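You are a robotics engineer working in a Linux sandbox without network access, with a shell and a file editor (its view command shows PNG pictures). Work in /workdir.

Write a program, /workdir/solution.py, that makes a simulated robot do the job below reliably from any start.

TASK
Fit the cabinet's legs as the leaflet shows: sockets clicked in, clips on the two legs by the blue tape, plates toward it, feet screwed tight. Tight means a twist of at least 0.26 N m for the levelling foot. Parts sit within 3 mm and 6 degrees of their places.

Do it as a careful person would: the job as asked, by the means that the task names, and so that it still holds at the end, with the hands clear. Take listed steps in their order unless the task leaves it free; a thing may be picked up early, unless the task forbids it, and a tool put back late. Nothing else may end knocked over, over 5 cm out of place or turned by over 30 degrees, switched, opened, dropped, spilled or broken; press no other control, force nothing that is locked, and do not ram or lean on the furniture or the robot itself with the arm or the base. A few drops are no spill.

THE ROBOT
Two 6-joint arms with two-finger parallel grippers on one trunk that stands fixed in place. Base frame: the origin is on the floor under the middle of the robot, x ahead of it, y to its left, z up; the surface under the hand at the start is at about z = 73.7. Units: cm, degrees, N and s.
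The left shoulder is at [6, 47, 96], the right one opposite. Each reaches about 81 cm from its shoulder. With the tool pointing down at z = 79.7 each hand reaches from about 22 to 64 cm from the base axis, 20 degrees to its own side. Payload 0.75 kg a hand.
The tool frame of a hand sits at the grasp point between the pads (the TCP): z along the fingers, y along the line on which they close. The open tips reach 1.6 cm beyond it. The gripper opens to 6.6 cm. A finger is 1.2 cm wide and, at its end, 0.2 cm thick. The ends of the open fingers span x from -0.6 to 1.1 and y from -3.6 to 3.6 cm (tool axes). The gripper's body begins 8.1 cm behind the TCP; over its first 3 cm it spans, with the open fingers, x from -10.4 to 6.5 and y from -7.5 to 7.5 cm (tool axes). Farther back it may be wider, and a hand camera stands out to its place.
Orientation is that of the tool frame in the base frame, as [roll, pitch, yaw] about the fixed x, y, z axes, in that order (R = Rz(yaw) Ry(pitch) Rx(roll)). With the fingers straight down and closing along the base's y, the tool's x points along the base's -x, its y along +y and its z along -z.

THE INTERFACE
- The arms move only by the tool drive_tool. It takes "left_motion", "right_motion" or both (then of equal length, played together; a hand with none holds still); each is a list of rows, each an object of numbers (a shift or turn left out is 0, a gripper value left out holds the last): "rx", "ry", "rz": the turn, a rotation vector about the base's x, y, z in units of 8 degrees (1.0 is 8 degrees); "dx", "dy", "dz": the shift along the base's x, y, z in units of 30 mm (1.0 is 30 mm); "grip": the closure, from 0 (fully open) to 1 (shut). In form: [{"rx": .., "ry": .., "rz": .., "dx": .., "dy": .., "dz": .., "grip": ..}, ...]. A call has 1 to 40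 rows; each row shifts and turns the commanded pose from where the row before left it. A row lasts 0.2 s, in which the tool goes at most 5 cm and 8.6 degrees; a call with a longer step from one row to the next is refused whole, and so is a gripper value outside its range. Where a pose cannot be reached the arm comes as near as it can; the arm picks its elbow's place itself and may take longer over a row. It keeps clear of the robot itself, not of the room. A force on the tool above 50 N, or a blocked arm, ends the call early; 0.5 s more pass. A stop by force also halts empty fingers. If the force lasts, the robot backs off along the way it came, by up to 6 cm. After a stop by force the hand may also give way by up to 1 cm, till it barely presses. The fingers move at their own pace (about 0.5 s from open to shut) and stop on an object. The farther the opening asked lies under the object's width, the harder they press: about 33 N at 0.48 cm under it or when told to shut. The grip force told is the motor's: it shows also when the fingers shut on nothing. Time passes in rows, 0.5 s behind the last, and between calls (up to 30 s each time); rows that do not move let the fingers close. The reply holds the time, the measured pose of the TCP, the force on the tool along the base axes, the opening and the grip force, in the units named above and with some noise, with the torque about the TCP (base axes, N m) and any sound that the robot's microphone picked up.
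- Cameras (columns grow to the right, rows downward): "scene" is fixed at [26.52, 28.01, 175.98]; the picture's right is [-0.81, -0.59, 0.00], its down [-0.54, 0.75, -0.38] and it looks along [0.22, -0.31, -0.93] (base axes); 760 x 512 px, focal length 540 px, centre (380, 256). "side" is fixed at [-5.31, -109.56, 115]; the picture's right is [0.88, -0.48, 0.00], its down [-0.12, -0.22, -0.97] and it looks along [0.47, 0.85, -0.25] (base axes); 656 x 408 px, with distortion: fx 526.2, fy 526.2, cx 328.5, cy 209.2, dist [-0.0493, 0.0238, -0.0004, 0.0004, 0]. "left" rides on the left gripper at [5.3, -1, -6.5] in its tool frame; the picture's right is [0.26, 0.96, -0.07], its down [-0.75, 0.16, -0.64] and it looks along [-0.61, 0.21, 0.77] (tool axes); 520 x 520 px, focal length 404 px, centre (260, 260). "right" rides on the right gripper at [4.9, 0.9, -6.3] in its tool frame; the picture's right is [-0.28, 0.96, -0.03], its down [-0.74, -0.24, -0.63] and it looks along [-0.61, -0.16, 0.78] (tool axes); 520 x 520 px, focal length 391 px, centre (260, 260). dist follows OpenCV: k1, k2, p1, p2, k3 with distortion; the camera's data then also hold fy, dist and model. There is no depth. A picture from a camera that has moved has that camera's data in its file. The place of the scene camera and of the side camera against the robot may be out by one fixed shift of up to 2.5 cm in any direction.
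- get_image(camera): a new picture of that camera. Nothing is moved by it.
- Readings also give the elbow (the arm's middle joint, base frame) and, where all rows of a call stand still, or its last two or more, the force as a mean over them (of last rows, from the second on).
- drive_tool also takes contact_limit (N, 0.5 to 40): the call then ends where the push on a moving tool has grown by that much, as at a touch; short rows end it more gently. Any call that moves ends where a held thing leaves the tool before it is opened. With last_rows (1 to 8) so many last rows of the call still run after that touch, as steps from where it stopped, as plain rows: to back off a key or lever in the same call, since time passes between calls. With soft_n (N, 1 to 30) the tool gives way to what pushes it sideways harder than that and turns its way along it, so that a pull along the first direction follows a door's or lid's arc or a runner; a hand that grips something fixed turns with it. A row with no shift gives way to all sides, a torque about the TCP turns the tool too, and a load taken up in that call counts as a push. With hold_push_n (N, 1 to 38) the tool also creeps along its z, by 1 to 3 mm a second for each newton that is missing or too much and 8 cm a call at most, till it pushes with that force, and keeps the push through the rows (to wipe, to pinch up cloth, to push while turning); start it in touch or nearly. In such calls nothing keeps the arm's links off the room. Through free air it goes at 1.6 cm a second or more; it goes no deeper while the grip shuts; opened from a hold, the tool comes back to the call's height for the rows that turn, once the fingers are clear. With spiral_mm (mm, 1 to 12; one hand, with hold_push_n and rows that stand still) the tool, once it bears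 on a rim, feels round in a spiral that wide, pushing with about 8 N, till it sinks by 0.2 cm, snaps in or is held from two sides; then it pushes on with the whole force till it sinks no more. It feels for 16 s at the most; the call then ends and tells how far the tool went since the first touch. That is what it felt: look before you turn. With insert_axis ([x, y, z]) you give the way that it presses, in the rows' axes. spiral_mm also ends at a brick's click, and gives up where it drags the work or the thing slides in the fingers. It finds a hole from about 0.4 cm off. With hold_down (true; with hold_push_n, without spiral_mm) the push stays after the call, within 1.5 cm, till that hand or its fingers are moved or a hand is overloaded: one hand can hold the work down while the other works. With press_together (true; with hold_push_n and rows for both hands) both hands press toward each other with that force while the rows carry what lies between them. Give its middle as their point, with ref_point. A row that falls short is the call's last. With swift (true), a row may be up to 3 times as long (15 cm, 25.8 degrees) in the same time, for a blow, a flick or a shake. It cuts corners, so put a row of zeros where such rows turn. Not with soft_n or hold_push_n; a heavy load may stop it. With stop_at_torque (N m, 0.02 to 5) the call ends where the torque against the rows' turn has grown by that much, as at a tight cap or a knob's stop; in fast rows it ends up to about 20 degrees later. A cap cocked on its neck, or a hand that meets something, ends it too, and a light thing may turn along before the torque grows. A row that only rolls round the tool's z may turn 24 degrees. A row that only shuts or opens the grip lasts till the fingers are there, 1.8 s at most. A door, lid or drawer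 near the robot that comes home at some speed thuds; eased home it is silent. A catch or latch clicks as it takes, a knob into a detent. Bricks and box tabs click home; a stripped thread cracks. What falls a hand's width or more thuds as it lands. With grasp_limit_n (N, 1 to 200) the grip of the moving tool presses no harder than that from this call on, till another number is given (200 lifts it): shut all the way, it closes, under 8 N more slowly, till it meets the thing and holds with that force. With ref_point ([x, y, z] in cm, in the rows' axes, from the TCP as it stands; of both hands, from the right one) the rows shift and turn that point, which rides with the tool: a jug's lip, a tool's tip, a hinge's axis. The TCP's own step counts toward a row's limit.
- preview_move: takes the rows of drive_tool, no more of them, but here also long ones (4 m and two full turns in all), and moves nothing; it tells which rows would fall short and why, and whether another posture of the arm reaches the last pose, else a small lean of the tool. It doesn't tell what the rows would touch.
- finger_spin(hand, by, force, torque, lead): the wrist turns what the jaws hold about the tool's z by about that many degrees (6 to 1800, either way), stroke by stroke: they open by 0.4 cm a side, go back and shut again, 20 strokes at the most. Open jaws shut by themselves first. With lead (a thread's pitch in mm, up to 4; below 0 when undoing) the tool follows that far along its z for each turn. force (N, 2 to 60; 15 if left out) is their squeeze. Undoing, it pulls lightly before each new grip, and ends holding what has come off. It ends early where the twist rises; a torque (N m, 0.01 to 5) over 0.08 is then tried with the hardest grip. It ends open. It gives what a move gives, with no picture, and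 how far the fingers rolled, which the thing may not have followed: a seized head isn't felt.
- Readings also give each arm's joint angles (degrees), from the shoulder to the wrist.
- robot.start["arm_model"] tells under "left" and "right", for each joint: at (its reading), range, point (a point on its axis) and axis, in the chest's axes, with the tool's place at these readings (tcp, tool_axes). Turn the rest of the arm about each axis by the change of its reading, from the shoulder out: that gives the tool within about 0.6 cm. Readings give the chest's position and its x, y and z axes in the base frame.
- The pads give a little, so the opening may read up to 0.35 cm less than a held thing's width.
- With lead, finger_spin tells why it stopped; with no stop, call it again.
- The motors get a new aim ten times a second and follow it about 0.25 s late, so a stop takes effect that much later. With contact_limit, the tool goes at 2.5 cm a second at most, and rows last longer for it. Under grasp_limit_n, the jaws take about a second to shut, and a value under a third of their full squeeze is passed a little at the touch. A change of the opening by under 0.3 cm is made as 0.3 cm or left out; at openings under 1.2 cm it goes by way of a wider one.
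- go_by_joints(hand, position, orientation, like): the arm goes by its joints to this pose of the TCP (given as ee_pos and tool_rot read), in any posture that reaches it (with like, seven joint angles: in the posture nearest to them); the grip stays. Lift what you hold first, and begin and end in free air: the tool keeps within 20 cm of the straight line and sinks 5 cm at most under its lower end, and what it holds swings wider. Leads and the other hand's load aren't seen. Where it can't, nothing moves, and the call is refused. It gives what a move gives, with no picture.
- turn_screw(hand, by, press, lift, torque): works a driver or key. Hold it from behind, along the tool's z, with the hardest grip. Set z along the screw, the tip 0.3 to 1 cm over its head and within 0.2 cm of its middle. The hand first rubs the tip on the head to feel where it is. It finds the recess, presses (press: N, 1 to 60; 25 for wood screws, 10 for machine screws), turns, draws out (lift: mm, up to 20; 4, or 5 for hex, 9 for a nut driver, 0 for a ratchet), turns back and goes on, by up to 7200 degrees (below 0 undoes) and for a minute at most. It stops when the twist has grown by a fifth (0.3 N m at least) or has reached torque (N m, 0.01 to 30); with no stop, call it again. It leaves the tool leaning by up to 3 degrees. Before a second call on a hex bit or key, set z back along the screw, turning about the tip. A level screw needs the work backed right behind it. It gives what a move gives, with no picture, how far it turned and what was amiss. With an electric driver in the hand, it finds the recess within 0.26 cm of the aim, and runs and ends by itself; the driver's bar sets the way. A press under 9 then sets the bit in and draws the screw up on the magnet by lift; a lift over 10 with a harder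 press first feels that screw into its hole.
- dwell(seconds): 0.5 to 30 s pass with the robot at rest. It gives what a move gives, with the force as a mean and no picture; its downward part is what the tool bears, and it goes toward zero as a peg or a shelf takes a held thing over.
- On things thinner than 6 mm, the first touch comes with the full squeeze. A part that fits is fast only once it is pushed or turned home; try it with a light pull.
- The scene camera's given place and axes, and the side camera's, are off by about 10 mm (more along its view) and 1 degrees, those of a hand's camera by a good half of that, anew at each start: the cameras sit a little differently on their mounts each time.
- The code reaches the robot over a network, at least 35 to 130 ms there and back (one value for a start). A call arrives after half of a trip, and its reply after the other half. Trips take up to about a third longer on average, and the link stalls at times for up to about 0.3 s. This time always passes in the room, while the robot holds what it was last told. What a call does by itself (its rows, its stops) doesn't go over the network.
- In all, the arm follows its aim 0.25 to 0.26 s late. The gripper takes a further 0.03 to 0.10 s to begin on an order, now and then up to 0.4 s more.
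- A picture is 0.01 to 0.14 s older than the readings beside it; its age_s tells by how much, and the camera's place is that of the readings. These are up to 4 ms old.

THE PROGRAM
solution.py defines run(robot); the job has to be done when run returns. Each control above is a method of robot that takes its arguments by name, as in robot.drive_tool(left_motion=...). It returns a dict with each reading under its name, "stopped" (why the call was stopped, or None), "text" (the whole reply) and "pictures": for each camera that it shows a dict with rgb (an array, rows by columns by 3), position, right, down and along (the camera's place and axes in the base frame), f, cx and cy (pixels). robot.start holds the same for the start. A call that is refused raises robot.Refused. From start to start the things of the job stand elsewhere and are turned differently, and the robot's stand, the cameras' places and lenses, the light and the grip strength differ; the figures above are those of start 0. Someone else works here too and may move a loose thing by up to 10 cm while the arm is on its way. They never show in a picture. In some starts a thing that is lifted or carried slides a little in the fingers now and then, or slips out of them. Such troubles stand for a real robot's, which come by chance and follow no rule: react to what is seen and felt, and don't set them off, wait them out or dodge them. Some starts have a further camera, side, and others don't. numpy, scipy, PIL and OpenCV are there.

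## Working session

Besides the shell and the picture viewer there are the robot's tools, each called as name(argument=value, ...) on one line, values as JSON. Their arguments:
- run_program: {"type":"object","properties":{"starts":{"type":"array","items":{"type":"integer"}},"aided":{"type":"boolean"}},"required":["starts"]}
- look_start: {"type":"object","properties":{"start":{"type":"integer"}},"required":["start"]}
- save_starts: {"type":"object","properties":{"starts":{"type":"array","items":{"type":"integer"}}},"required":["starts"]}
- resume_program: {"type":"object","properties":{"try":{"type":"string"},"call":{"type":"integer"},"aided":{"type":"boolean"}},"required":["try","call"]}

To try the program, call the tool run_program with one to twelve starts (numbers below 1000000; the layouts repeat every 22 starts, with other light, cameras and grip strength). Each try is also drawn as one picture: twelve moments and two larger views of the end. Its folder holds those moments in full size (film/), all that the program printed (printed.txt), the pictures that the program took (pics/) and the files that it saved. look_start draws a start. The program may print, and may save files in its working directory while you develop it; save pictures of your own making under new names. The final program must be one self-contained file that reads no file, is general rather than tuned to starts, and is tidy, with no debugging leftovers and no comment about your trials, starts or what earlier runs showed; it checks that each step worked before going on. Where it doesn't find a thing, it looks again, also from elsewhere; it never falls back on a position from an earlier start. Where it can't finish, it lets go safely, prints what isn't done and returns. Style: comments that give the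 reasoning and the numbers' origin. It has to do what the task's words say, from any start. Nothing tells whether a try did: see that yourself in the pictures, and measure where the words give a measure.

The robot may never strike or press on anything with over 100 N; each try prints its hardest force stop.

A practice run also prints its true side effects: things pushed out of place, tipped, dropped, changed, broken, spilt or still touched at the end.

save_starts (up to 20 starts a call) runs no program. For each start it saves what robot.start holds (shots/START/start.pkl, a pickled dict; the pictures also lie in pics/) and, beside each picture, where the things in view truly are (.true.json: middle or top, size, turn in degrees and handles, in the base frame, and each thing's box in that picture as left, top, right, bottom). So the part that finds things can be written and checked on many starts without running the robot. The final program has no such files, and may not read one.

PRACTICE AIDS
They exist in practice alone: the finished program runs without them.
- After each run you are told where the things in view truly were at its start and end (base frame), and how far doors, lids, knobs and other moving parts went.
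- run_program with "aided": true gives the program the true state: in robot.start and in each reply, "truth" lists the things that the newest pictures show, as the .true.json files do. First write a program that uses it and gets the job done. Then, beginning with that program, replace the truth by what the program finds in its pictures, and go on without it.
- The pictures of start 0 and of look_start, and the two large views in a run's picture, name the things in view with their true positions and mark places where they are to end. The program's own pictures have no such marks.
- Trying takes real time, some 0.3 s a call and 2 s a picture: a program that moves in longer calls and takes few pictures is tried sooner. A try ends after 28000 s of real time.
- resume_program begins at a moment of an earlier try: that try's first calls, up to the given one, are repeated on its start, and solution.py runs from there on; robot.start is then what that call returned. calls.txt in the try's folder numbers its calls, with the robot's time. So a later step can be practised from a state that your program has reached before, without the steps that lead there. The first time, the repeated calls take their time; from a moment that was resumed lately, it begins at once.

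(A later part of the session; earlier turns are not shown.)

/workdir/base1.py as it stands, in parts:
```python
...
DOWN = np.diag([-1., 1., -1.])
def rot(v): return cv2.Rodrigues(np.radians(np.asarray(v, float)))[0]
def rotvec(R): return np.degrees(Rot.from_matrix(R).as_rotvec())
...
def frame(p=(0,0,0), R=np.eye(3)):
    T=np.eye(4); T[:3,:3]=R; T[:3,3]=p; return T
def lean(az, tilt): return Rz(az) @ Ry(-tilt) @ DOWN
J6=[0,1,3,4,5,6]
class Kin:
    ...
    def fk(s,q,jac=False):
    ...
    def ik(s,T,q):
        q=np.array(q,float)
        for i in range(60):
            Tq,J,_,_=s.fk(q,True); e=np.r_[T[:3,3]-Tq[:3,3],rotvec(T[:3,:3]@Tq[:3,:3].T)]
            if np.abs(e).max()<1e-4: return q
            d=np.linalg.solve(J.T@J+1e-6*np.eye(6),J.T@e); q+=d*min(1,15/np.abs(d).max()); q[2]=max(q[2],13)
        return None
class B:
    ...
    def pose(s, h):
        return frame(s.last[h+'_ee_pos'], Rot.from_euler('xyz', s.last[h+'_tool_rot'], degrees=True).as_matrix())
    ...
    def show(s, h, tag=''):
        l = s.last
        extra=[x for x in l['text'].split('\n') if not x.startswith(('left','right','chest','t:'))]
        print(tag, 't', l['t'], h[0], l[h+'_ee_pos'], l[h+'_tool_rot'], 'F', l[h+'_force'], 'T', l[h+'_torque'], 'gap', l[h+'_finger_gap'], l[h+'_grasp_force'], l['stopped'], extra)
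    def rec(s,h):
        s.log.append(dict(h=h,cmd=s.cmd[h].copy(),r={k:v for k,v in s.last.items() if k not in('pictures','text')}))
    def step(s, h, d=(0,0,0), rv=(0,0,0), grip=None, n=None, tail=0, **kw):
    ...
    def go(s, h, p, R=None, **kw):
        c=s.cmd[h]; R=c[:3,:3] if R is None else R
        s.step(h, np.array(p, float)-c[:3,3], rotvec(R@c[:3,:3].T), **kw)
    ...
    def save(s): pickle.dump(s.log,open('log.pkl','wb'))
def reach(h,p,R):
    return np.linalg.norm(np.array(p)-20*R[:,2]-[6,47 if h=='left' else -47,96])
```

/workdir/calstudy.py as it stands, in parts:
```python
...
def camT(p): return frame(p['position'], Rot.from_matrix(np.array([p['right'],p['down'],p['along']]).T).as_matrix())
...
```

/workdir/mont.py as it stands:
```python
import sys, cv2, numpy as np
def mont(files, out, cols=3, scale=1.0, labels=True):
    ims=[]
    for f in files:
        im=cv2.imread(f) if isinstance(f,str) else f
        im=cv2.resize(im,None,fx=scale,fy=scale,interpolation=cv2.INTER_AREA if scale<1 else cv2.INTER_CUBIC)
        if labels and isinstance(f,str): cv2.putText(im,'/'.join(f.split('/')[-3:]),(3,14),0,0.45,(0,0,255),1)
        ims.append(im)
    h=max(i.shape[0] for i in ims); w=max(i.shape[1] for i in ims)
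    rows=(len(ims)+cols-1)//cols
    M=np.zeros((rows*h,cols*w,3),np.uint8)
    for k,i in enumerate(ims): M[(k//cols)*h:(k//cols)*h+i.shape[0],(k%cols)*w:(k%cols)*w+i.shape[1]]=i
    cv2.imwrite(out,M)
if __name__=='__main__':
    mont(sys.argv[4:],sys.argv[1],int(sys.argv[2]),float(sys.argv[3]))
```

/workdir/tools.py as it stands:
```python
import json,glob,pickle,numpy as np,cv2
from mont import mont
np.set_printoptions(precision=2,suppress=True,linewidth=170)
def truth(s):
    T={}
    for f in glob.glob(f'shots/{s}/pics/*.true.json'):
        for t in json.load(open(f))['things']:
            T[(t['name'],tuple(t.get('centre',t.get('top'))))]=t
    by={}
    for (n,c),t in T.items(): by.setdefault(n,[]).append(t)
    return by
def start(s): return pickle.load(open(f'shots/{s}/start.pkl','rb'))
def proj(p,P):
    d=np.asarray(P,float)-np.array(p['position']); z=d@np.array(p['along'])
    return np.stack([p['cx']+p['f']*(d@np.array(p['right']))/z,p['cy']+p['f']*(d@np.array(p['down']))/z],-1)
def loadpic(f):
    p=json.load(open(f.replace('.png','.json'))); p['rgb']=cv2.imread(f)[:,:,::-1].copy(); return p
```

```bash
cd /workdir; cat > calfit.py <<'E'
from calstudy import *
from scipy.optimize import least_squares
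def grav(k,q):
    T,J,A,P=k.fk(q,True)
    pts=[((P[1]+P[2])/2,.8,1),((P[2]+P[4])/2,.7,2),(P[4]+.45*(T[:3,3]-P[4]),.9,5)]
    return np.array([sum(m*np.dot(A[j],np.cross(c-P[j],[0,0,-.0981])) for c,m,l in pts if l>=j) for j in range(6)])
for run in sys.argv[1:]:
    D=pickle.load(open(run+'/cal.pkl','rb')); st=start(int(run.split('start')[1]))
    for h in('left','right'):
        k=Kin(st,h); d=[x for x in D if x['h']==h and x['frac']>.85]
        for x in d:
            r=x['p']['r']; Tr=frame(r[h+'_ee_pos'],Rot.from_euler('xyz',r[h+'_tool_rot'],degrees=True).as_matrix()); x['Tr']=Tr
        M=np.linalg.inv(k.T0)@camT(st['pictures'][h])
        for x in d:
            r=x['p']['r']; q0=np.array(r[h+'_joint angles'])[J6]
            x['q']=k.ik(camT(x['p'])@np.linalg.inv(M),q0); x['g']=grav(k,x['q']); x['e']=k.ik(x['p']['cmd'][h],q0)-x['q']
        print(run,h,len(d),'ik-read',np.abs([x['q']-np.array(x['p']['r'][h+'_joint angles'])[J6] for x in d]).max(0),'cmd-q mean',np.mean([x['e'] for x in d],0),'sd',np.std([x['e'] for x in d],0))
        def model(v,x):
            q=x['q']+v[:6]+v[18:24]*x['g']+v[24:30]*np.sign(x['e'])+v[30:36]*x['q']/100+v[36:42]*np.tanh(x['g']/.05)
            return frame(v[12:15],rot(v[15:18]))@k.fk(q)@M@frame(v[6:9],rot(v[9:12]))
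        def res(v,raw=False):
            o=[]
            for x in d:
                E=np.linalg.inv(x['T'])@model(v,x); e=np.r_[E[:3,3],rotvec(E[:3,:3])]
                C=np.linalg.inv(x['H'])*1+np.diag([.02]*3+[.04]*3)**2
                o.append(e if raw else np.linalg.cholesky(np.linalg.inv(C)).T@e)
            return np.array(o)
        for name,idx in (('off+mount+xyz',list(range(15))),('+sag',list(range(15))+[19,20,21,22]),('+sag+basetilt',list(range(17))+[19,20,21,22]),('+sag+backl',list(range(15))+[19,20,21,22]+list(range(24,30))),('+sag+gain',list(range(15))+[19,20,21,22]+list(range(30,36))),('+sag+play',list(range(15))+[19,20,21,22,39,40])):
            def f(w): v=np.zeros(42); v[idx]=w; return np.r_[res(v).ravel(),w/1.,v[12:15]/.3]
            w=least_squares(f,np.zeros(len(idx)),method='lm',max_nfev=150).x; v=np.zeros(42); v[idx]=w
            print('  ',name,'chi %.2f'%res(v).std(),res(v,True).std(0),'\n      ',w)
E
time python3 calfit.py runs/004_start6 runs/004_start12
```

```text
runs/004_start6 left 33 ik-read [0.12 0.16 0.27 0.1  0.19 0.09] cmd-q mean [ 0.5  -0.41  0.25 -1.07 -1.22  0.76] sd [0.26 0.84 1.1  0.47 1.04 0.65]
   off+mount+xyz chi 1.85 [0.17 0.24 0.1  0.31 0.21 0.09] 
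       [ 0.05 -0.43  0.49  0.36  1.09 -0.72  0.48 -0.14  0.14 -0.1  -0.61  0.4   0.83  0.24  0.18]
   +sag chi 1.71 [0.16 0.23 0.09 0.31 0.2  0.09] 
       [ 0.02  0.02  0.73  0.4   1.09 -0.75  0.48 -0.24  0.26 -0.21 -0.61  0.43  0.77  0.27  0.44 -0.03 -0.1   0.56 -0.12]
   +sag+basetilt chi 1.41 [0.14 0.18 0.09 0.27 0.19 0.09] 
       [-0.2  -0.38 -0.11  0.2   1.18 -0.85  0.45 -0.19  0.2  -0.2  -0.45  0.67 -0.31 -0.23  0.62 -0.19  0.58 -0.02  0.11  0.14 -0.12]
   +sag+backl chi 1.67 [0.16 0.23 0.09 0.31 0.2  0.09] 
       [ 0.02 -0.11  0.88  0.41  1.16 -0.72  0.44 -0.23  0.23 -0.2  -0.59  0.41  0.84  0.28  0.36 -0.03 -0.13  0.54 -0.05  0.02 -0.02 -0.   -0.    0.05 -0.03]
   +sag+gain chi 1.64 [0.16 0.23 0.09 0.31 0.2  0.09] 
       [ 0.05 -0.36  2.41  0.39  1.09 -0.75  0.48 -0.13  0.13 -0.19 -0.62  0.43  0.8   0.22  0.19  0.02 -0.43  1.09  0.48 -0.1  -0.8  -0.48  0.8   0.   -0.07]
   +sag+play chi 1.70 [0.16 0.23 0.09 0.31 0.2  0.09] 
       [ 0.02  0.02  0.73  0.4   1.09 -0.75  0.48 -0.24  0.26 -0.21 -0.61  0.43  0.77  0.27  0.44 -0.03 -0.1   0.62 -0.17 -0.01  0.01]
runs/004_start6 right 33 ik-read [0.09 0.1  0.22 0.15 0.14 0.15] cmd-q mean [ 0.56 -0.16 -0.22 -1.2  -0.57  1.12] sd [0.33 0.79 1.16 0.71 1.1  1.02]
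   off+mount+xyz chi 2.18 [0.12 0.19 0.09 0.19 0.12 0.11] 
       [-0.09 -0.04 -0.23  2.08 -2.61 -0.11 -0.32 -0.46 -0.66  0.28  0.18  0.06 -0.49 -0.44  0.27]
   +sag chi 2.17 [0.12 0.18 0.09 0.18 0.11 0.11] 
       [-0.08 -0.26  0.5   2.08 -2.59 -0.1  -0.33 -0.49 -0.7   0.28  0.17  0.06 -0.41 -0.38  0.23  0.01 -0.17  0.01  0.07]
   +sag+basetilt chi 1.84 [0.1  0.08 0.09 0.09 0.1  0.1 ] 
       [-0.4  -0.3  -0.36  1.96 -2.51 -0.35 -0.41 -0.62 -0.64  0.06  0.09 -0.33 -1.64  0.41  0.67  0.33  0.56  0.02  0.03  0.07  0.21]
   +sag+backl chi 2.13 [0.12 0.17 0.09 0.18 0.11 0.1 ] 
       [-0.09 -0.35  0.41  1.04 -2.52 -0.08 -0.31 -0.49 -0.76  0.29  0.17  0.08 -0.35 -0.35  0.16  0.02 -0.14 -0.    0.04  0.01 -0.03 -0.01 -1.04  0.03 -0.05]
   +sag+gain chi 2.12 [0.12 0.17 0.08 0.17 0.11 0.11] 
       [-0.06 -0.26  1.23  2.11 -2.55 -0.12 -0.34 -0.31 -0.88  0.28  0.18  0.05 -0.39 -0.26 -0.18 -0.01 -0.31 -0.41  0.53 -0.14 -0.07 -0.35 -0.7   0.17 -0.29]
   +sag+play chi 2.16 [0.12 0.18 0.09 0.18 0.11 0.11] 
       [-0.1  -0.24  0.47  2.1  -2.61 -0.12 -0.34 -0.48 -0.73  0.28  0.18  0.05 -0.41 -0.35  0.21  0.01 -0.16  0.23 -0.11 -0.05  0.06]
runs/004_start12 left 34 ik-read [0.1  0.11 0.15 0.11 0.19 0.15] cmd-q mean [ 0.41 -0.1  -0.09 -1.06 -1.14  0.71] sd [0.31 0.85 1.18 0.56 1.15 0.72]
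   off+mount+xyz chi 1.65 [0.12 0.15 0.09 0.19 0.16 0.08] 
       [ 1.64 -0.04  0.33 -4.09 -1.49  0.96  0.34 -0.14  0.02  0.36  0.36 -0.93  0.05  0.07  0.19]
   +sag chi 1.60 [0.11 0.14 0.09 0.19 0.15 0.08] 
       [ 1.63  0.21  0.25 -4.07 -1.5   0.95  0.34 -0.26  0.16  0.26  0.36 -0.93  0.01  0.07  0.45 -0.01  0.    0.49  0.24]
   +sag+basetilt chi 1.52 [0.11 0.12 0.09 0.17 0.14 0.08] 
       [ 1.56 -0.11 -0.09 -4.15 -1.43  0.91  0.33 -0.23  0.07  0.21  0.44 -0.83 -0.6   0.03  0.39  0.03  0.36 -0.01  0.09  0.18  0.03]
   +sag+backl chi 1.56 [0.11 0.13 0.08 0.18 0.15 0.07] 
       [ 1.64  0.14  0.56 -4.02 -1.45  0.93  0.32 -0.27  0.19  0.26  0.39 -0.88  0.02  0.08  0.45 -0.01 -0.09  0.53  0.29 -0.03 -0.02  0.02 -0.01  0.    0.  ]
   +sag+gain chi 1.46 [0.12 0.14 0.07 0.19 0.15 0.08] 
       [ 1.73  0.57  2.13 -4.09 -1.35  0.92  0.37 -0.02 -0.21  0.3   0.32 -0.92  0.07 -0.05  0.04 -0.09 -0.24  0.66  0.49 -0.44 -0.04 -0.92  0.57 -0.44 -0.02]
   +sag+play chi 1.58 [0.11 0.14 0.09 0.18 0.15 0.08] 
       [ 1.63  0.22  0.43 -4.07 -1.5   0.95  0.34 -0.26  0.15  0.26  0.36 -0.93  0.01  0.07  0.44 -0.02 -0.05  0.42 -0.22  0.01  0.07]
runs/004_start12 right 27 ik-read [0.08 0.17 0.3  0.14 0.22 0.14] cmd-q mean [ 0.27 -0.75  0.27 -0.68 -0.74  0.38] sd [0.25 0.77 0.78 0.48 0.86 0.66]
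   off+mount+xyz chi 1.90 [0.12 0.28 0.11 0.29 0.14 0.11] 
       [-1.05 -0.59  0.46  3.65 -1.66  0.32 -0.53 -0.15 -0.35 -0.09  0.13  0.57 -0.24 -0.39  0.14]
   +sag chi 1.88 [0.11 0.27 0.11 0.29 0.12 0.1 ] 
       [-1.09 -0.56  0.98  3.67 -1.66  0.29 -0.53 -0.23 -0.31 -0.16  0.15  0.56 -0.25 -0.36  0.27  0.   -0.15  0.21  0.33]
   +sag+basetilt chi 1.29 [0.06 0.16 0.08 0.18 0.07 0.09] 
       [-1.38 -0.84  0.39  3.51 -1.49  0.07 -0.54 -0.26 -0.32 -0.34 -0.06  0.13 -1.83  0.31  0.68  0.25  0.82  0.01 -0.03  0.01  0.24]
   +sag+backl chi 1.82 [0.1  0.26 0.1  0.28 0.1  0.1 ] 
       [-1.17 -0.64  1.07  3.73 -1.62  0.26 -0.55 -0.27 -0.34 -0.17  0.2   0.57 -0.24 -0.27  0.28  0.01 -0.17  0.23  0.41  0.02 -0.    0.04  0.05  0.06 -0.01]
   +sag+gain chi 1.64 [0.11 0.23 0.09 0.27 0.12 0.1 ] 
       [-1.23  0.43  1.83  3.79 -0.94  0.12 -0.62  0.06 -0.69 -0.1   0.25  0.42 -0.29  0.06 -0.31 -0.22 -0.05  0.09 -0.24 -0.36  0.91 -1.17 -0.21 -0.89 -0.34]
   +sag+play chi 1.82 [0.1  0.27 0.1  0.29 0.1  0.09] 
       [-1.19 -0.64  0.98  3.69 -1.67  0.24 -0.59 -0.24 -0.41 -0.23  0.22  0.56 -0.22 -0.17  0.27  0.01 -0.11  0.52 -0.31 -0.05  0.15]
real	0m20.062s
user	0m20.106s
sys	0m0.093s
```

```bash
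cd /workdir
cat base1.py > solution.py; cat >> solution.py <<'E'
def jrows(b,h,qs,**kw):
    k=b.kin[h]; rows=[]; c=b.cmd[h]
    for q in qs:
        T=k.fk(q); d=(T[:3,3]-c[:3,3])/3; r=rotvec(T[:3,:3]@c[:3,:3].T)/8; c=T
        rows.append(dict(zip(('dx','dy','dz','rx','ry','rz'),map(float,np.r_[d,r]))))
    b.last=b.r.drive_tool(**{h+'_motion':rows},**kw); b.cmd[h]=c; b.rec(h)
def run(robot):
    b = B(robot); h='left'; k=b.kin[h]
    T=frame([40,40,92],DOWN)
    b.last=robot.go_by_joints(hand=h,position=[40,40,92],orientation=[180,0,180]); b.cmd[h]=T; b.show(h,'gbj'); b.rec(h)
    rng=np.random.default_rng(0)
    def err(T,qt):
        P=b.pose(h); return k.ik(P,qt)-qt, P[:3,3]-T[:3,3]
    for p,R in (([42,20,86],lean(-20,0)),([56,22,86],lean(-30,0)),([62,10,86],lean(-30,35)),([35,40,86],lean(20,0))):
        T=frame(p,R); 
        for mode in ('dither8','dither14','iter'):
          for rep in range(2):
            b.go(h,np.array(p)+rng.normal(size=3)*1-[1,0,0],rot(rng.normal(size=3)*3)@R,tail=3)
            b.go(h,p,R,tail=3); qt=k.ik(T,b.q(h)); print(mode,'plain',*err(T,qt))
            if mode.startswith('dither'):
                n=int(mode[6:]); A=np.array([.6,1.,1.5,1.,1.5,1.])*1.5
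                jrows(b,h,[qt+A*(-1)**i*(1-i/n) for i in range(n) for _ in range(2)]+[qt]); print('     ->',*err(T,qt))
            else:
                qc=qt.copy()
                for it in range(5):
                    e,_=err(T,qt); qc=qc-e*.8; jrows(b,h,[qc]); print('     ->',*err(T,qt),'cmd',qc-qt)
    b.save()
E
```

```text
(no output)
```

run_program(starts=[6])

```text
start 6: the program crashed; ended at 6 s after 4 calls; force stops 0; side effects: none; picture: runs/005_start6/film.png
truly, at the start (base frame, cm): cabinet floor panel middle [50.7, 6.6, 74.8], turned -89.0 degrees; cabinet leg middle [38.3, -23.8, 78.8], turned 87.0 degrees; kick board clip middle [38.3, 42.6, 74.8], turned -29.0 degrees; cabinet leg middle [46.3, -24.3, 78.8], turned 1.0 degrees; kick board clip middle [46.9, 37.9, 74.8], turned -101.0 degrees; cabinet leg middle [54.3, -24.8, 78.8], turned -98.0 degrees; cabinet leg middle [62.4, -25.3, 78.8], turned 172.0 degrees; leg socket middle [63.1, 47.8, 76.4], turned -112.0 degrees; levelling foot middle [37.8, -31.7, 75.9], turned 57.0 degrees; leg socket middle [59.8, 39.7, 76.4], turned -112.0 degrees; levelling foot middle [45.8, -32.2, 75.9], turned 96.0 degrees; leg socket middle [71.2, 44.4, 76.4], turned -112.0 degrees; levelling foot middle [53.9, -32.7, 75.9], turned 51.0 degrees; leg socket middle [67.8, 36.4, 76.4], turned -112.0 degrees; levelling foot middle [61.9, -33.2, 75.9], turned -23.0 degrees; leg block middle [50.1, -28.6, 75.0], turned -93.0 degrees
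truly, at the end (base frame, cm): cabinet floor panel middle [50.7, 6.6, 74.8], turned -89.0 degrees; cabinet leg middle [38.3, -23.8, 78.8], turned 87.0 degrees; kick board clip middle [38.3, 42.6, 74.8], turned -29.0 degrees; cabinet leg middle [46.3, -24.3, 78.8], turned 1.0 degrees; kick board clip middle [46.9, 37.9, 74.8], turned -101.0 degrees; cabinet leg middle [54.3, -24.8, 78.8], turned -98.0 degrees; cabinet leg middle [62.4, -25.3, 78.8], turned 172.0 degrees; leg socket middle [63.1, 47.8, 76.4], turned -112.0 degrees; levelling foot middle [37.8, -31.7, 75.9], turned 57.0 degrees; leg socket middle [59.8, 39.7, 76.4], turned -112.0 degrees; levelling foot middle [45.8, -32.2, 75.9], turned 96.0 degrees; leg socket middle [71.2, 44.4, 76.4], turned -112.0 degrees; levelling foot middle [53.9, -32.7, 75.9], turned 51.0 degrees; leg socket middle [67.8, 36.4, 76.4], turned -112.0 degrees; levelling foot middle [61.9, -33.2, 75.9], turned -23.0 degrees; socket block middle [65.5, 42.1, 74.8], turned -112.0 degrees
gbj t 1.7 l [39.8, 39.92, 91.19] [179.6, -1.4, -179.8] F [7.8, -2.1, -2.1] T [0.0, 0.09, 0.08] gap 6.61 0.0 None []
dither8 plain [ 0.1   0.48  0.95  0.12 -0.42  0.14] [-0.48  0.22 -0.81]
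Traceback (most recent call last):
  File "solution.py", line 93, in run
    jrows(b,h,[qt+A*(-1)**i*(1-i/n) for i in range(n) for _ in range(2)]+[qt]); print('     ->',*err(T,qt))
    ~~~~~^^^^^^^^^^^^^^^^^^^^^^^^^^^^^^^^^^^^^^^^^^^^^^^^^^^^^^^^^^^^^^^^^^^^^
  File "solution.py", line 77, in jrows
    b.last=b.r.drive_tool(**{h+'_motion':rows},**kw); b.cmd[h]=c; b.rec(h)
           ~~~~~~~~~~~~~~^^^^^^^^^^^^^^^^^^^^^^^^^^^
Refused: row 3 steps farther than a row can; nothing moved
```

```bash
cd /workdir; R=$(ls -d runs/*|tail -1); echo $R; head -45 $R/printed.txt; cat > kp.py <<'E'
from tools import *
from base1 import *
import sys
L=pickle.load(open(sys.argv[1]+'/log.pkl','rb')); k=Kin(start(6),'left'); E=[];Tq=[]
for x in L:
    r=x['r']; h='left'; T=frame(r[h+'_ee_pos'],Rot.from_euler('xyz',r[h+'_tool_rot'],degrees=True).as_matrix()); q=k.ik(T,np.array(r[h+'_joint angles'])[J6]); qc=k.ik(x['cmd'],q)
    _,J,_,_=k.fk(q,True); J=J.copy(); J[:3]=np.degrees(J[:3])/100
    E.append(qc-q); Tq.append(-J.T@np.r_[r[h+'_force'],r[h+'_torque']])
E=np.array(E);Tq=np.array(Tq)
for j in range(6):
    c=np.polyfit(E[:,j],Tq[:,j],1); print(j,c,'res',np.std(Tq[:,j]-np.polyval(c,E[:,j])).round(3),'range',np.percentile(E[:,j],[0,10,90,100]))
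E
python3 kp.py $R
```

```text
runs/005_start6
gbj t 1.7 l [39.8, 39.92, 91.19] [179.6, -1.4, -179.8] F [7.8, -2.1, -2.1] T [0.0, 0.09, 0.08] gap 6.61 0.0 None []
dither8 plain [ 0.1   0.48  0.95  0.12 -0.42  0.14] [-0.48  0.22 -0.81]
Traceback (most recent call last):
  File "solution.py", line 93, in run
    jrows(b,h,[qt+A*(-1)**i*(1-i/n) for i in range(n) for _ in range(2)]+[qt]); print('     ->',*err(T,qt))
    ~~~~~^^^^^^^^^^^^^^^^^^^^^^^^^^^^^^^^^^^^^^^^^^^^^^^^^^^^^^^^^^^^^^^^^^^^^
  File "solution.py", line 77, in jrows
    b.last=b.r.drive_tool(**{h+'_motion':rows},**kw); b.cmd[h]=c; b.rec(h)
           ~~~~~~~~~~~~~~^^^^^^^^^^^^^^^^^^^^^^^^^^^
Refused: row 3 steps farther than a row can; nothing movedTraceback (most recent call last):
  File "/workdir/kp.py", line 4, in <module>
    L=pickle.load(open(sys.argv[1]+'/log.pkl','rb')); k=Kin(start(6),'left'); E=[];Tq=[]
                  ~~~~^^^^^^^^^^^^^^^^^^^^^^^^^^^^^
FileNotFoundError: [Errno 2] No such file or directory: 'runs/005_start6/log.pkl'
```

```bash
cd /workdir; sed -i 's/A=np.array(\[.6,1.,1.5,1.,1.5,1.\])\*1.5/A=np.array([.5,.8,-1.,.5,-.7,.5])*1.5/' solution.py
```

```text
(no output)
```

run_program(starts=[6], aided=true)

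```text
start 6: the program ran to its end; ended at 187 s after 105 calls; force stops 0; side effects: none; picture: runs/006_start6/film.png
truly, at the start (base frame, cm): cabinet floor panel middle [50.7, 6.6, 74.8], turned -89.0 degrees; cabinet leg middle [38.3, -23.8, 78.8], turned 87.0 degrees; kick board clip middle [38.3, 42.6, 74.8], turned -29.0 degrees; cabinet leg middle [46.3, -24.3, 78.8], turned 1.0 degrees; kick board clip middle [46.9, 37.9, 74.8], turned -101.0 degrees; cabinet leg middle [54.3, -24.8, 78.8], turned -98.0 degrees; cabinet leg middle [62.4, -25.3, 78.8], turned 172.0 degrees; leg socket middle [63.1, 47.8, 76.4], turned -112.0 degrees; levelling foot middle [37.8, -31.7, 75.9], turned 57.0 degrees; leg socket middle [59.8, 39.7, 76.4], turned -112.0 degrees; levelling foot middle [45.8, -32.2, 75.9], turned 96.0 degrees; leg socket middle [71.2, 44.4, 76.4], turned -112.0 degrees; levelling foot middle [53.9, -32.7, 75.9], turned 51.0 degrees; leg socket middle [67.8, 36.4, 76.4], turned -112.0 degrees; levelling foot middle [61.9, -33.2, 75.9], turned -23.0 degrees; leg block middle [50.1, -28.6, 75.0], turned -93.0 degrees
truly, at the end (base frame, cm): cabinet floor panel middle [50.7, 6.6, 74.8], turned -89.0 degrees; cabinet leg middle [38.3, -23.8, 78.8], turned 87.0 degrees; kick board clip middle [38.3, 42.6, 74.8], turned -29.0 degrees; cabinet leg middle [46.3, -24.3, 78.8], turned 1.0 degrees; kick board clip middle [46.9, 37.9, 74.8], turned -101.0 degrees; cabinet leg middle [54.3, -24.8, 78.8], turned -98.0 degrees; cabinet leg middle [62.4, -25.3, 78.8], turned 172.0 degrees; leg socket middle [63.1, 47.8, 76.4], turned -112.0 degrees; levelling foot middle [37.8, -31.7, 75.9], turned 57.0 degrees; leg socket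 middle [59.8, 39.7, 76.4], turned -112.0 degrees; levelling foot middle [45.8, -32.2, 75.9], turned 96.0 degrees; leg socket middle [71.2, 44.4, 76.4], turned -112.0 degrees; levelling foot middle [53.9, -32.7, 75.9], turned 51.0 degrees; leg socket middle [67.8, 36.4, 76.4], turned -112.0 degrees; levelling foot middle [61.9, -33.2, 75.9], turned -23.0 degrees; socket block middle [65.5, 42.1, 74.8], turned -112.0 degrees
  0.41 -0.65]
     -> [-0.05 -0.06 -0.22  0.31 -0.04 -0.13] [ 0.09 -0.07  0.23] cmd [-0.31 -2.15 -0.73  0.41 -0.2  -0.63]
iter plain [ 0.1   0.53  1.35 -0.34 -0.15  0.5 ] [-0.56  0.33 -1.52]
     -> [ 0.08  0.54  0.22  0.52  0.11 -0.47] [-0.3  -0.04 -0.81] cmd [-0.08 -0.42 -1.08  0.27  0.12 -0.4 ]
     -> [ 0.09  0.53 -0.13 -0.3   0.12 -0.01] [-0.08  0.01 -0.55] cmd [-0.14 -0.85 -1.25 -0.14  0.03 -0.03]
     -> [ 0.09  0.45 -0.08 -0.33 -0.45  0.1 ] [ 0.05 -0.08 -0.38] cmd [-0.21 -1.28 -1.15  0.09 -0.07 -0.02]
     -> [ 0.    0.55 -0.28  0.01  0.04  0.17] [ 0.01 -0.01 -0.45] cmd [-0.28 -1.64 -1.09  0.36  0.29 -0.1 ]
     -> [ 0.01  0.37 -0.29  0.09  0.62  0.11] [-0.11  0.05 -0.35] cmd [-0.28 -2.08 -0.86  0.35  0.27 -0.23]
dither8 plain [ 0.4   0.18  1.   -0.32 -0.29  0.81] [-0.64  0.03 -0.48]
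     -> [-0.04  0.83  0.42  0.07 -0.08  0.  ] [-0.4   0.1  -0.59]
dither8 plain [ 0.4   0.81 -0.03 -0.43  0.16  0.98] [-0.2  -0.05 -0.41]
     -> [ 0.07  0.67  0.37 -0.1   0.1   0.43] [-0.4   0.09 -0.49]
dither14 plain [-0.38  0.09  0.96  0.18 -0.3  -0.3 ] [-0.53  0.28 -0.42]
     -> [ 0.1   0.8   0.3  -0.07  0.25  0.24] [-0.44  0.07 -0.53]
dither14 plain [-0.1   0.2   0.84 -0.15 -0.13  0.3 ] [-0.54  0.22 -0.43]
     -> [ 0.15  0.69  0.37 -0.11  0.43  0.11] [-0.53  0.08 -0.5 ]
iter plain [-0.03  1.22 -0.06 -0.57  0.34  0.94] [-0.25  0.23 -0.61]
     -> [ 0.01  0.18  0.06  0.51 -0.02 -0.63] [-0.1  -0.12 -0.12] cmd [ 0.02 -0.98  0.05  0.46 -0.27 -0.75]
     -> [-0.04  0.01  0.04  0.55  0.04 -0.7 ] [-0.07 -0.11 -0.02] cmd [ 0.01 -1.13 -0.01  0.05 -0.25 -0.25]
     -> [-0.09 -0.01  0.11 -0.29 -0.08  0.31] [-0.02  0.13 -0.04] cmd [ 0.05 -1.13 -0.04 -0.39 -0.28  0.31]
     -> [-0.01  0.03  0.07 -0.4  -0.01  0.56] [-0.02  0.12 -0.04] cmd [ 0.12 -1.13 -0.13 -0.16 -0.22  0.06]
     -> [ 0.01 -0.14  0.08 -0.18 -0.33  0.24] [0.09 0.02 0.04] cmd [ 0.12 -1.15 -0.18  0.16 -0.21 -0.38]
iter plain [-0.05  0.39  0.47 -0.21  0.34  0.68] [-0.48  0.2  -0.38]
     -> [-0.    0.34  0.16 -0.    0.22 -0.1 ] [-0.24  0.06 -0.24] cmd [ 0.04 -0.31 -0.38  0.17 -0.27 -0.54]
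     -> [-0.02  0.33  0.15  0.04 -0.26 -0.15] [-0.07  0.02 -0.23] cmd [ 0.04 -0.58 -0.5   0.17 -0.44 -0.46]
     -> [-0.02  0.34  0.04  0.04 -0.15 -0.15] [-0.03  0.01 -0.19] cmd [ 0.06 -0.85 -0.62  0.14 -0.24 -0.34]
     -> [-0.05  0.11  0.03  0.07 -0.06 -0.19] [-0.02  0.01 -0.07] cmd [ 0.08 -1.12 -0.65  0.11 -0.12 -0.23]
     -> [ 0.    0.03  0.01 -0.   -0.04 -0.1 ] [ 0.    0.   -0.02] cmd [ 0.12 -1.2  -0.68  0.05 -0.07 -0.07]
```

```bash
cd /workdir; R=$(ls -d runs/*|tail -1); echo $R; head -41 $R/printed.txt; python3 kp.py $R
```

```text
runs/006_start6
gbj t 1.7 l [39.8, 39.92, 91.19] [179.6, -1.4, -179.8] F [7.8, -2.1, -2.1] T [0.0, 0.09, 0.08] gap 6.61 0.0 None []
dither8 plain [ 0.1   0.48  0.95  0.12 -0.42  0.14] [-0.48  0.22 -0.81]
     -> [-0.02  1.03  0.43  0.19  0.47 -0.02] [-0.52  0.33 -1.  ]
dither8 plain [ 0.05  0.2   1.34  0.08 -0.63  0.  ] [-0.54  0.33 -0.77]
     -> [0.21 1.3  0.35 0.02 0.12 0.1 ] [-0.5   0.16 -1.17]
dither14 plain [ 0.29  0.35  1.14  0.08 -0.25  0.35] [-0.68  0.2  -0.79]
     -> [-0.    1.02  0.62  0.28 -0.15 -0.04] [-0.46  0.24 -1.08]
dither14 plain [ 0.29  0.56  0.89 -0.22 -0.03  0.39] [-0.6   0.25 -0.84]
     -> [0.14 1.23 0.26 0.06 0.06 0.1 ] [-0.4   0.14 -1.08]
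iter plain [-0.17  0.84  0.75  0.19  0.03 -0.37] [-0.45  0.43 -0.99]
     -> [-0.17  0.88  0.02  0.14  0.21 -0.24] [-0.14  0.22 -0.7 ] cmd [ 0.14 -0.67 -0.6  -0.15 -0.03  0.3 ]
     -> [ 0.08  0.43 -0.08 -0.22 -0.29  0.18] [ 0.06 -0.04 -0.3 ] cmd [ 0.28 -1.37 -0.62 -0.27 -0.19  0.49]
     -> [ 0.11  0.06 -0.04 -0.25 -0.06  0.33] [ 0.02 -0.03 -0.03] cmd [ 0.21 -1.72 -0.55 -0.09  0.04  0.34]
     -> [ 0.11  0.07 -0.05 -0.22  0.04  0.32] [-0.01 -0.02 -0.03] cmd [ 0.12 -1.77 -0.52  0.11  0.09  0.08]
     -> [ 0.12  0.07 -0.07 -0.22  0.06  0.33] [-0.01 -0.03 -0.02] cmd [ 0.03 -1.82 -0.48  0.28  0.05 -0.18]
iter plain [ 0.15  0.59  0.75 -0.11  0.05  0.3 ] [-0.51  0.28 -0.8 ]
     -> [0.15 0.67 0.26 0.12 0.09 0.2 ] [-0.34  0.06 -0.64] cmd [-0.12 -0.47 -0.6   0.09 -0.04 -0.24]
     -> [ 0.16  0.65 -0.11  0.09  0.06  0.22] [-0.15 -0.08 -0.46] cmd [-0.24 -1.01 -0.81 -0.01 -0.11 -0.39]
     -> [-0.1   0.57 -0.13  0.05  0.06 -0.53] [ 0.    0.08 -0.39] cmd [-0.37 -1.53 -0.72 -0.08 -0.16 -0.56]
     -> [-0.11 -0.12 -0.19  0.09 -0.13 -0.45] [ 0.18 -0.06  0.18] cmd [-0.29 -1.98 -0.62 -0.12 -0.21 -0.14]
     -> [-0.12 -0.21 -0.18 -0.31 -0.15  0.03] [0.27 0.03 0.25] cmd [-0.2  -1.89 -0.47 -0.19 -0.1   0.22]
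dither8 plain [ 0.22  0.4   1.35 -0.27 -0.57  0.37] [-0.49  0.11 -1.08]
     -> [ 0.08  1.5   0.58 -0.12 -0.08  0.2 ] [-0.48  0.2  -1.75]
dither8 plain [-0.02  2.22  0.2  -0.05  0.19  0.2 ] [-0.51  0.29 -2.25]
     -> [ 0.04  1.4   0.75 -0.01 -0.24  0.14] [-0.48  0.2  -1.74]
dither14 plain [ 0.04  0.73  1.24  0.3  -0.35 -0.31] [-0.58  0.13 -1.34]
     -> [ 0.03  1.5   0.71 -0.12 -0.21 -0.04] [-0.47  0.25 -1.82]
dither14 plain [ 0.12  0.51  1.14 -0.18 -0.25  0.36] [-0.49  0.18 -1.07]
     -> [ 0.03  1.38  0.62 -0.12  0.    0.16] [-0.48  0.25 -1.65]
iter plain [ 0.14  0.81  0.73  0.01 -0.04  0.04] [-0.48  0.08 -1.16]
     -> [ 0.16  0.79  0.15 -0.17  0.26  0.09] [-0.31  0.05 -0.84] cmd [-0.12 -0.65 -0.58 -0.01  0.03 -0.03]
     -> [ 0.08  0.9  -0.13 -0.04 -0.07 -0.01] [-0.1  -0.02 -0.81] cmd [-0.24 -1.28 -0.7   0.13 -0.18 -0.11]
     -> [ 0.05  0.45 -0.47 -0.01  0.22 -0.05] [ 0.03 -0.06 -0.2 ] cmd [-0.31 -2.   -0.6   0.16 -0.12 -0.1 ]
     -> [-0.02  0.28 -0.43 -0.    0.15 -0.02] [ 0.09 -0.02 -0.05] cmd [-0.34 -2.36 -0.22  0.17 -0.29 -0.05]
     -> [-0.07 -0.14 -0.13  0.01  0.07 -0.07] [0.08 0.03 0.2 ] cmd [-0.32 -2.59  0.13  0.17 -0.42 -0.04]
iter plain [ 0.    0.37  1.17  0.11 -0.12 -0.22] [-0.51  0.21 -0.95]
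     -> [ 0.01  0.48 -0.02 -0.03  0.14  0.21] [-0.11  0.06 -0.46] cmd [-0.   -0.29 -0.93 -0.09  0.1   0.17]
     -> [ 0.01  0.48 -0.38 -0.1  -0.1   0.23] [ 0.12 -0.03 -0.27] cmd [-0.01 -0.68 -0.92 -0.06 -0.01  0.  ]
     -> [ 0.01  0.48 -0.16 -0.12 -0.03  0.23] [ 0.01  0.03 -0.39] cmd [-0.01 -1.06 -0.61  0.02  0.07 -0.18]
     -> [ 0.05  0.49  0.09 -0.13 -0.19 -0.02] [-0.06  0.02 -0.53] cmd [-0.02 -1.45 -0.49  0.11  0.1  -0.36]
     -> [ 0.01  0.47  0.05 -0.06  0.48 -0.08] [-0.24  0.13 -0.48] cmd [-0.06 -1.84 -0.56  0.21  0.25 -0.34]
0 [0.75 0.03] res 0.313 range [-0.4  -0.3   0.13  0.38]
1 [ 0.18 -0.37] res 0.855 range [-2.64 -2.22 -0.4   0.1 ]
2 [3.87 2.21] res 1.505 range [-2.22 -1.12 -0.05  0.27]
3 [ 0.06 -0.02] res 0.135 range [-0.5  -0.23  0.35  0.76]
4 [-1.57  0.16] res 1.542 range [-0.7  -0.35  0.3   0.97]
5 [0.1  0.01] res 0.057 range [-1.01 -0.59  0.25  0.54]
```

```bash
cd /workdir; cat base1.py > solution.py; cat >> solution.py <<'E'
def jrows(b,h,qs,**kw):
    k=b.kin[h]; rows=[]; c=b.cmd[h]
    for q in qs:
        T=k.fk(q); d=(T[:3,3]-c[:3,3])/3; r=rotvec(T[:3,:3]@c[:3,:3].T)/8; c=T
        rows.append(dict(zip(('dx','dy','dz','rx','ry','rz'),map(float,np.r_[d,r]))))
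    b.last=b.r.drive_tool(**{h+'_motion':rows},**kw); b.cmd[h]=c; b.rec(h)
def run(robot):
    b = B(robot)
    rng=np.random.default_rng(0)
    for h,sg in (('left',1),('right',-1)):
        b.last=robot.go_by_joints(hand=h,position=[40,40*sg,98],orientation=[180,0,180]); b.cmd[h]=frame([40,40*sg,98],DOWN)
    for h,sg in (('left',1),('right',-1)):
        k=b.kin[h]; n=0
        while n<14:
            az=-sg*rng.uniform(0,50); r=rng.uniform(30,70); p=[6+r*np.cos(np.radians(az)),47*sg+r*np.sin(np.radians(az)),rng.uniform(84,94) if sg>0 else rng.uniform(91,96)]
            R=lean(az+rng.uniform(-40,40),rng.choice([0,0,20,35]))
            if not 32<reach(h,p,R)<59.5: continue
            q=k.ik(frame(p,R),b.q(h))
            if q is None or q[4]<25: continue
            n+=1; b.go(h,p,R,tail=1)
            for rep in range(2):
                s=rng.choice([-1,1],6) if rep==0 else -s
                A=np.array([.8,1.3,1.3,1,1,1])*s
                jrows(b,h,[q-A*.5,q-A,q-A,q-A,q-A]+[q+A*t for t in np.linspace(-1,1,8)]); b.log[-1]['dir']=s
            if n in (3,8):
                for i in range(16): jrows(b,h,[q+A+s*.05*(i+1)]); b.log[-1]['fine']=s
        b.go(h,[40,40*sg,98],DOWN)
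    b.save()
    tr=robot.start['truth']; pan=[t for t in tr if 'panel' in t['name']][0]
    a=np.radians(pan['yaw']); u=np.array([np.cos(a),np.sin(a),0]); v=np.array([-u[1],u[0],0]); c=np.array(pan['centre'])
    h='left'; p=c-v*(pan['size'][1]/2+3.5)-u*3
    b.go(h,p+[0,0,10],DOWN,grip=1); b.go(h,p+[0,0,2.2],n=8); b.show(h)
    for i in range(12): b.step(h,v*1,n=3); b.show(h)
    b.step(h,-v*2+[0,0,10]); b.go(h,[40,40,98])
E
```

```text
(no output)
```

run_program(starts=[6,12], aided=true)

```text
start 6: the program ran to its end; ended at 327 s after 168 calls; force stops 0; side effects: none; picture: runs/007_start6/film.png
truly, at the start (base frame, cm): cabinet floor panel middle [50.7, 6.6, 74.8], turned -89.0 degrees; cabinet leg middle [38.3, -23.8, 78.8], turned 87.0 degrees; kick board clip middle [38.3, 42.6, 74.8], turned -29.0 degrees; cabinet leg middle [46.3, -24.3, 78.8], turned 1.0 degrees; kick board clip middle [46.9, 37.9, 74.8], turned -101.0 degrees; cabinet leg middle [54.3, -24.8, 78.8], turned -98.0 degrees; cabinet leg middle [62.4, -25.3, 78.8], turned 172.0 degrees; leg socket middle [63.1, 47.8, 76.4], turned -112.0 degrees; levelling foot middle [37.8, -31.7, 75.9], turned 57.0 degrees; leg socket middle [59.8, 39.7, 76.4], turned -112.0 degrees; levelling foot middle [45.8, -32.2, 75.9], turned 96.0 degrees; leg socket middle [71.2, 44.4, 76.4], turned -112.0 degrees; levelling foot middle [53.9, -32.7, 75.9], turned 51.0 degrees; leg socket middle [67.8, 36.4, 76.4], turned -112.0 degrees; levelling foot middle [61.9, -33.2, 75.9], turned -23.0 degrees; leg block middle [50.1, -28.6, 75.0], turned -93.0 degrees
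truly, at the end (base frame, cm): cabinet floor panel middle [58.3, 5.8, 74.8], turned -93.0 degrees; cabinet leg middle [38.3, -23.8, 78.8], turned 87.0 degrees; kick board clip middle [38.3, 42.6, 74.8], turned -29.0 degrees; cabinet leg middle [46.3, -24.3, 78.8], turned 1.0 degrees; kick board clip middle [46.9, 37.9, 74.8], turned -101.0 degrees; cabinet leg middle [54.3, -24.8, 78.8], turned -98.0 degrees; cabinet leg middle [62.4, -25.3, 78.8], turned 172.0 degrees; leg socket middle [63.1, 47.8, 76.4], turned -112.0 degrees; levelling foot middle [37.8, -31.7, 75.9], turned 57.0 degrees; leg socket middle [59.8, 39.7, 76.4], turned -112.0 degrees; levelling foot middle [45.8, -32.2, 75.9], turned 96.0 degrees; leg socket middle [71.2, 44.4, 76.4], turned -112.0 degrees; levelling foot middle [53.9, -32.7, 75.9], turned 51.0 degrees; leg socket middle [67.8, 36.4, 76.4], turned -112.0 degrees; levelling foot middle [61.9, -33.2, 75.9], turned -23.0 degrees; leg block middle [50.1, -28.6, 75.0], turned -93.0 degrees
 t 308.8 l [33.09, 9.55, 76.59] [179.4, -0.4, 179.9] F [1.1, -0.6, 3.1] T [0.08, -0.03, -0.11] gap 0.0 26.3 None []
 t 310.0 l [33.59, 9.77, 76.1] [178.9, -0.7, -180.0] F [-5.0, 6.6, 2.7] T [-0.08, -0.11, 0.07] gap 0.0 25.7 None []
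 t 311.1 l [34.6, 9.84, 76.16] [179.0, -0.7, -179.9] F [-5.7, 6.9, 1.9] T [-0.08, -0.09, 0.07] gap 0.0 25.8 None []
 t 312.3 l [35.5, 9.84, 76.07] [178.9, -0.8, 180.0] F [-5.8, 6.9, 1.6] T [-0.01, -0.09, 0.07] gap 0.0 25.6 None []
 t 313.4 l [35.82, 9.64, 76.03] [178.7, -1.3, 179.5] F [-8.0, 8.1, 3.6] T [-0.02, -0.03, 0.06] gap 0.0 25.9 None []
 t 314.6 l [36.75, 9.52, 75.99] [178.8, -1.3, 179.5] F [-9.9, 7.5, 2.7] T [-0.04, -0.08, 0.08] gap 0.0 25.6 None []
 t 315.7 l [37.7, 9.53, 76.02] [178.8, -1.4, 179.5] F [-10.0, 6.9, 3.5] T [-0.08, -0.03, 0.13] gap 0.0 26.4 None []
 t 316.9 l [38.74, 9.5, 75.97] [178.9, -1.4, 179.5] F [-10.2, 7.0, 3.7] T [-0.1, -0.03, 0.1] gap 0.0 25.7 None []
 t 318.0 l [39.7, 9.47, 75.94] [178.9, -1.4, 179.5] F [-9.5, 7.7, 3.5] T [-0.1, -0.03, 0.1] gap 0.0 25.8 None []
 t 319.1 l [40.64, 9.48, 75.94] [178.9, -1.4, 179.4] F [-11.8, 9.3, 3.5] T [-0.08, -0.02, 0.09] gap 0.0 25.4 None []
 t 320.4 l [41.57, 9.45, 75.96] [179.0, -1.4, 179.4] F [-10.9, 7.4, 4.1] T [-0.04, -0.07, 0.13] gap 0.0 26.0 None []
 t 321.5 l [42.62, 9.4, 75.95] [179.0, -1.4, 179.3] F [-11.7, 8.2, 4.4] T [-0.09, -0.06, 0.09] gap 0.0 25.9 None []
 t 322.7 l [43.59, 9.42, 75.98] [179.0, -1.4, 179.4] F [-11.5, 8.0, 4.4] T [-0.08, -0.09, 0.08] gap 0.0 25.3 None []

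start 12: the program ran to its end; ended at 327 s after 168 calls; force stops 0; side effects: none; picture: runs/007_start12/film.png
truly, at the start (base frame, cm): cabinet floor panel middle [51.4, 6.5, 74.0], turned -91.0 degrees; cabinet leg middle [40.2, -25.4, 78.0], turned 96.0 degrees; kick board clip middle [35.5, 42.4, 74.0], turned -36.0 degrees; cabinet leg middle [48.1, -24.5, 78.0], turned 96.0 degrees; kick board clip middle [34.7, 35.0, 74.0], turned -109.0 degrees; cabinet leg middle [56.0, -23.7, 78.0], turned 3.0 degrees; cabinet leg middle [63.8, -22.9, 78.0], turned 96.0 degrees; leg socket middle [52.8, 49.2, 75.6], turned -109.0 degrees; levelling foot middle [41.0, -33.2, 75.2], turned -88.0 degrees; leg socket middle [50.0, 41.1, 75.6], turned -109.0 degrees; levelling foot middle [48.9, -32.3, 75.2], turned -85.0 degrees; leg socket middle [60.9, 46.4, 75.6], turned -109.0 degrees; levelling foot middle [56.8, -31.5, 75.2], turned -169.0 degrees; leg socket middle [58.1, 38.3, 75.6], turned -109.0 degrees; levelling foot middle [64.7, -30.7, 75.2], turned 170.0 degrees; leg block middle [52.4, -28.1, 74.2], turned -84.0 degrees
truly, at the end (base frame, cm): cabinet floor panel middle [58.5, 5.3, 74.0], turned -91.0 degrees; cabinet leg middle [40.2, -25.4, 78.0], turned 96.0 degrees; kick board clip middle [35.5, 42.4, 74.0], turned -36.0 degrees; cabinet leg middle [48.1, -24.5, 78.0], turned 96.0 degrees; kick board clip middle [34.7, 35.0, 74.0], turned -109.0 degrees; cabinet leg middle [56.0, -23.7, 78.0], turned 3.0 degrees; cabinet leg middle [63.8, -22.9, 78.0], turned 96.0 degrees; leg socket middle [52.8, 49.2, 75.6], turned -109.0 degrees; levelling foot middle [41.0, -33.2, 75.2], turned -88.0 degrees; leg socket middle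 [50.0, 41.1, 75.6], turned -109.0 degrees; levelling foot middle [48.9, -32.3, 75.2], turned -85.0 degrees; leg socket middle [60.9, 46.4, 75.6], turned -109.0 degrees; levelling foot middle [56.8, -31.5, 75.2], turned -169.0 degrees; leg socket middle [58.1, 38.3, 75.6], turned -109.0 degrees; levelling foot middle [64.7, -30.7, 75.2], turned 170.0 degrees; socket block middle [55.5, 43.7, 74.0], turned -109.0 degrees
 t 308.9 l [34.01, 9.97, 75.6] [179.7, -0.5, 179.9] F [1.0, -1.6, 2.4] T [0.06, 0.08, -0.06] gap 0.0 25.4 None []
 t 310.1 l [34.4, 10.18, 75.24] [179.1, -0.9, -179.8] F [-7.0, 7.5, 2.9] T [-0.05, -0.1, 0.13] gap 0.0 25.7 None []
 t 311.2 l [35.36, 10.24, 75.32] [179.1, -0.9, -179.8] F [-6.9, 7.3, 2.6] T [-0.03, -0.08, 0.08] gap 0.0 25.5 None []
 t 312.4 l [36.4, 10.12, 75.31] [179.1, -1.0, -179.8] F [-7.2, 7.5, 2.0] T [-0.07, -0.02, 0.11] gap 0.0 25.8 None []
 t 313.6 l [36.94, 10.06, 75.21] [178.8, -1.4, 179.9] F [-10.1, 9.7, 5.8] T [-0.13, -0.11, 0.12] gap 0.0 25.8 None []
 t 314.7 l [37.57, 9.67, 75.25] [179.0, -1.4, 179.6] F [-11.9, 9.6, 6.0] T [-0.07, -0.16, 0.14] gap 0.0 25.4 None []
 t 315.9 l [38.52, 9.41, 75.33] [179.2, -1.5, 179.2] F [-12.9, 8.1, 5.6] T [-0.05, -0.14, 0.12] gap 0.0 25.0 None []
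 t 317.0 l [39.44, 9.36, 75.35] [179.2, -1.5, 179.3] F [-12.8, 8.7, 6.6] T [-0.07, -0.17, 0.08] gap 0.0 25.6 None []
 t 318.2 l [40.38, 9.24, 75.33] [179.2, -1.5, 179.3] F [-13.5, 8.1, 5.7] T [-0.09, -0.15, 0.14] gap 0.0 25.8 None []
 t 319.3 l [41.38, 9.18, 75.32] [179.3, -1.5, 179.2] F [-13.9, 8.8, 5.9] T [-0.1, -0.19, 0.09] gap 0.0 26.0 None []
 t 320.5 l [42.33, 9.05, 75.3] [179.3, -1.5, 179.3] F [-14.3, 8.2, 6.8] T [-0.12, -0.19, 0.15] gap 0.0 25.3 None []
 t 321.6 l [43.22, 8.94, 75.32] [179.2, -1.6, 179.1] F [-14.8, 9.6, 7.6] T [-0.1, -0.2, 0.13] gap 0.0 25.7 None []
 t 322.8 l [44.12, 8.75, 75.34] [179.3, -1.6, 179.0] F [-15.8, 10.1, 6.5] T [-0.07, -0.17, 0.12] gap 0.0 25.1 None []
```

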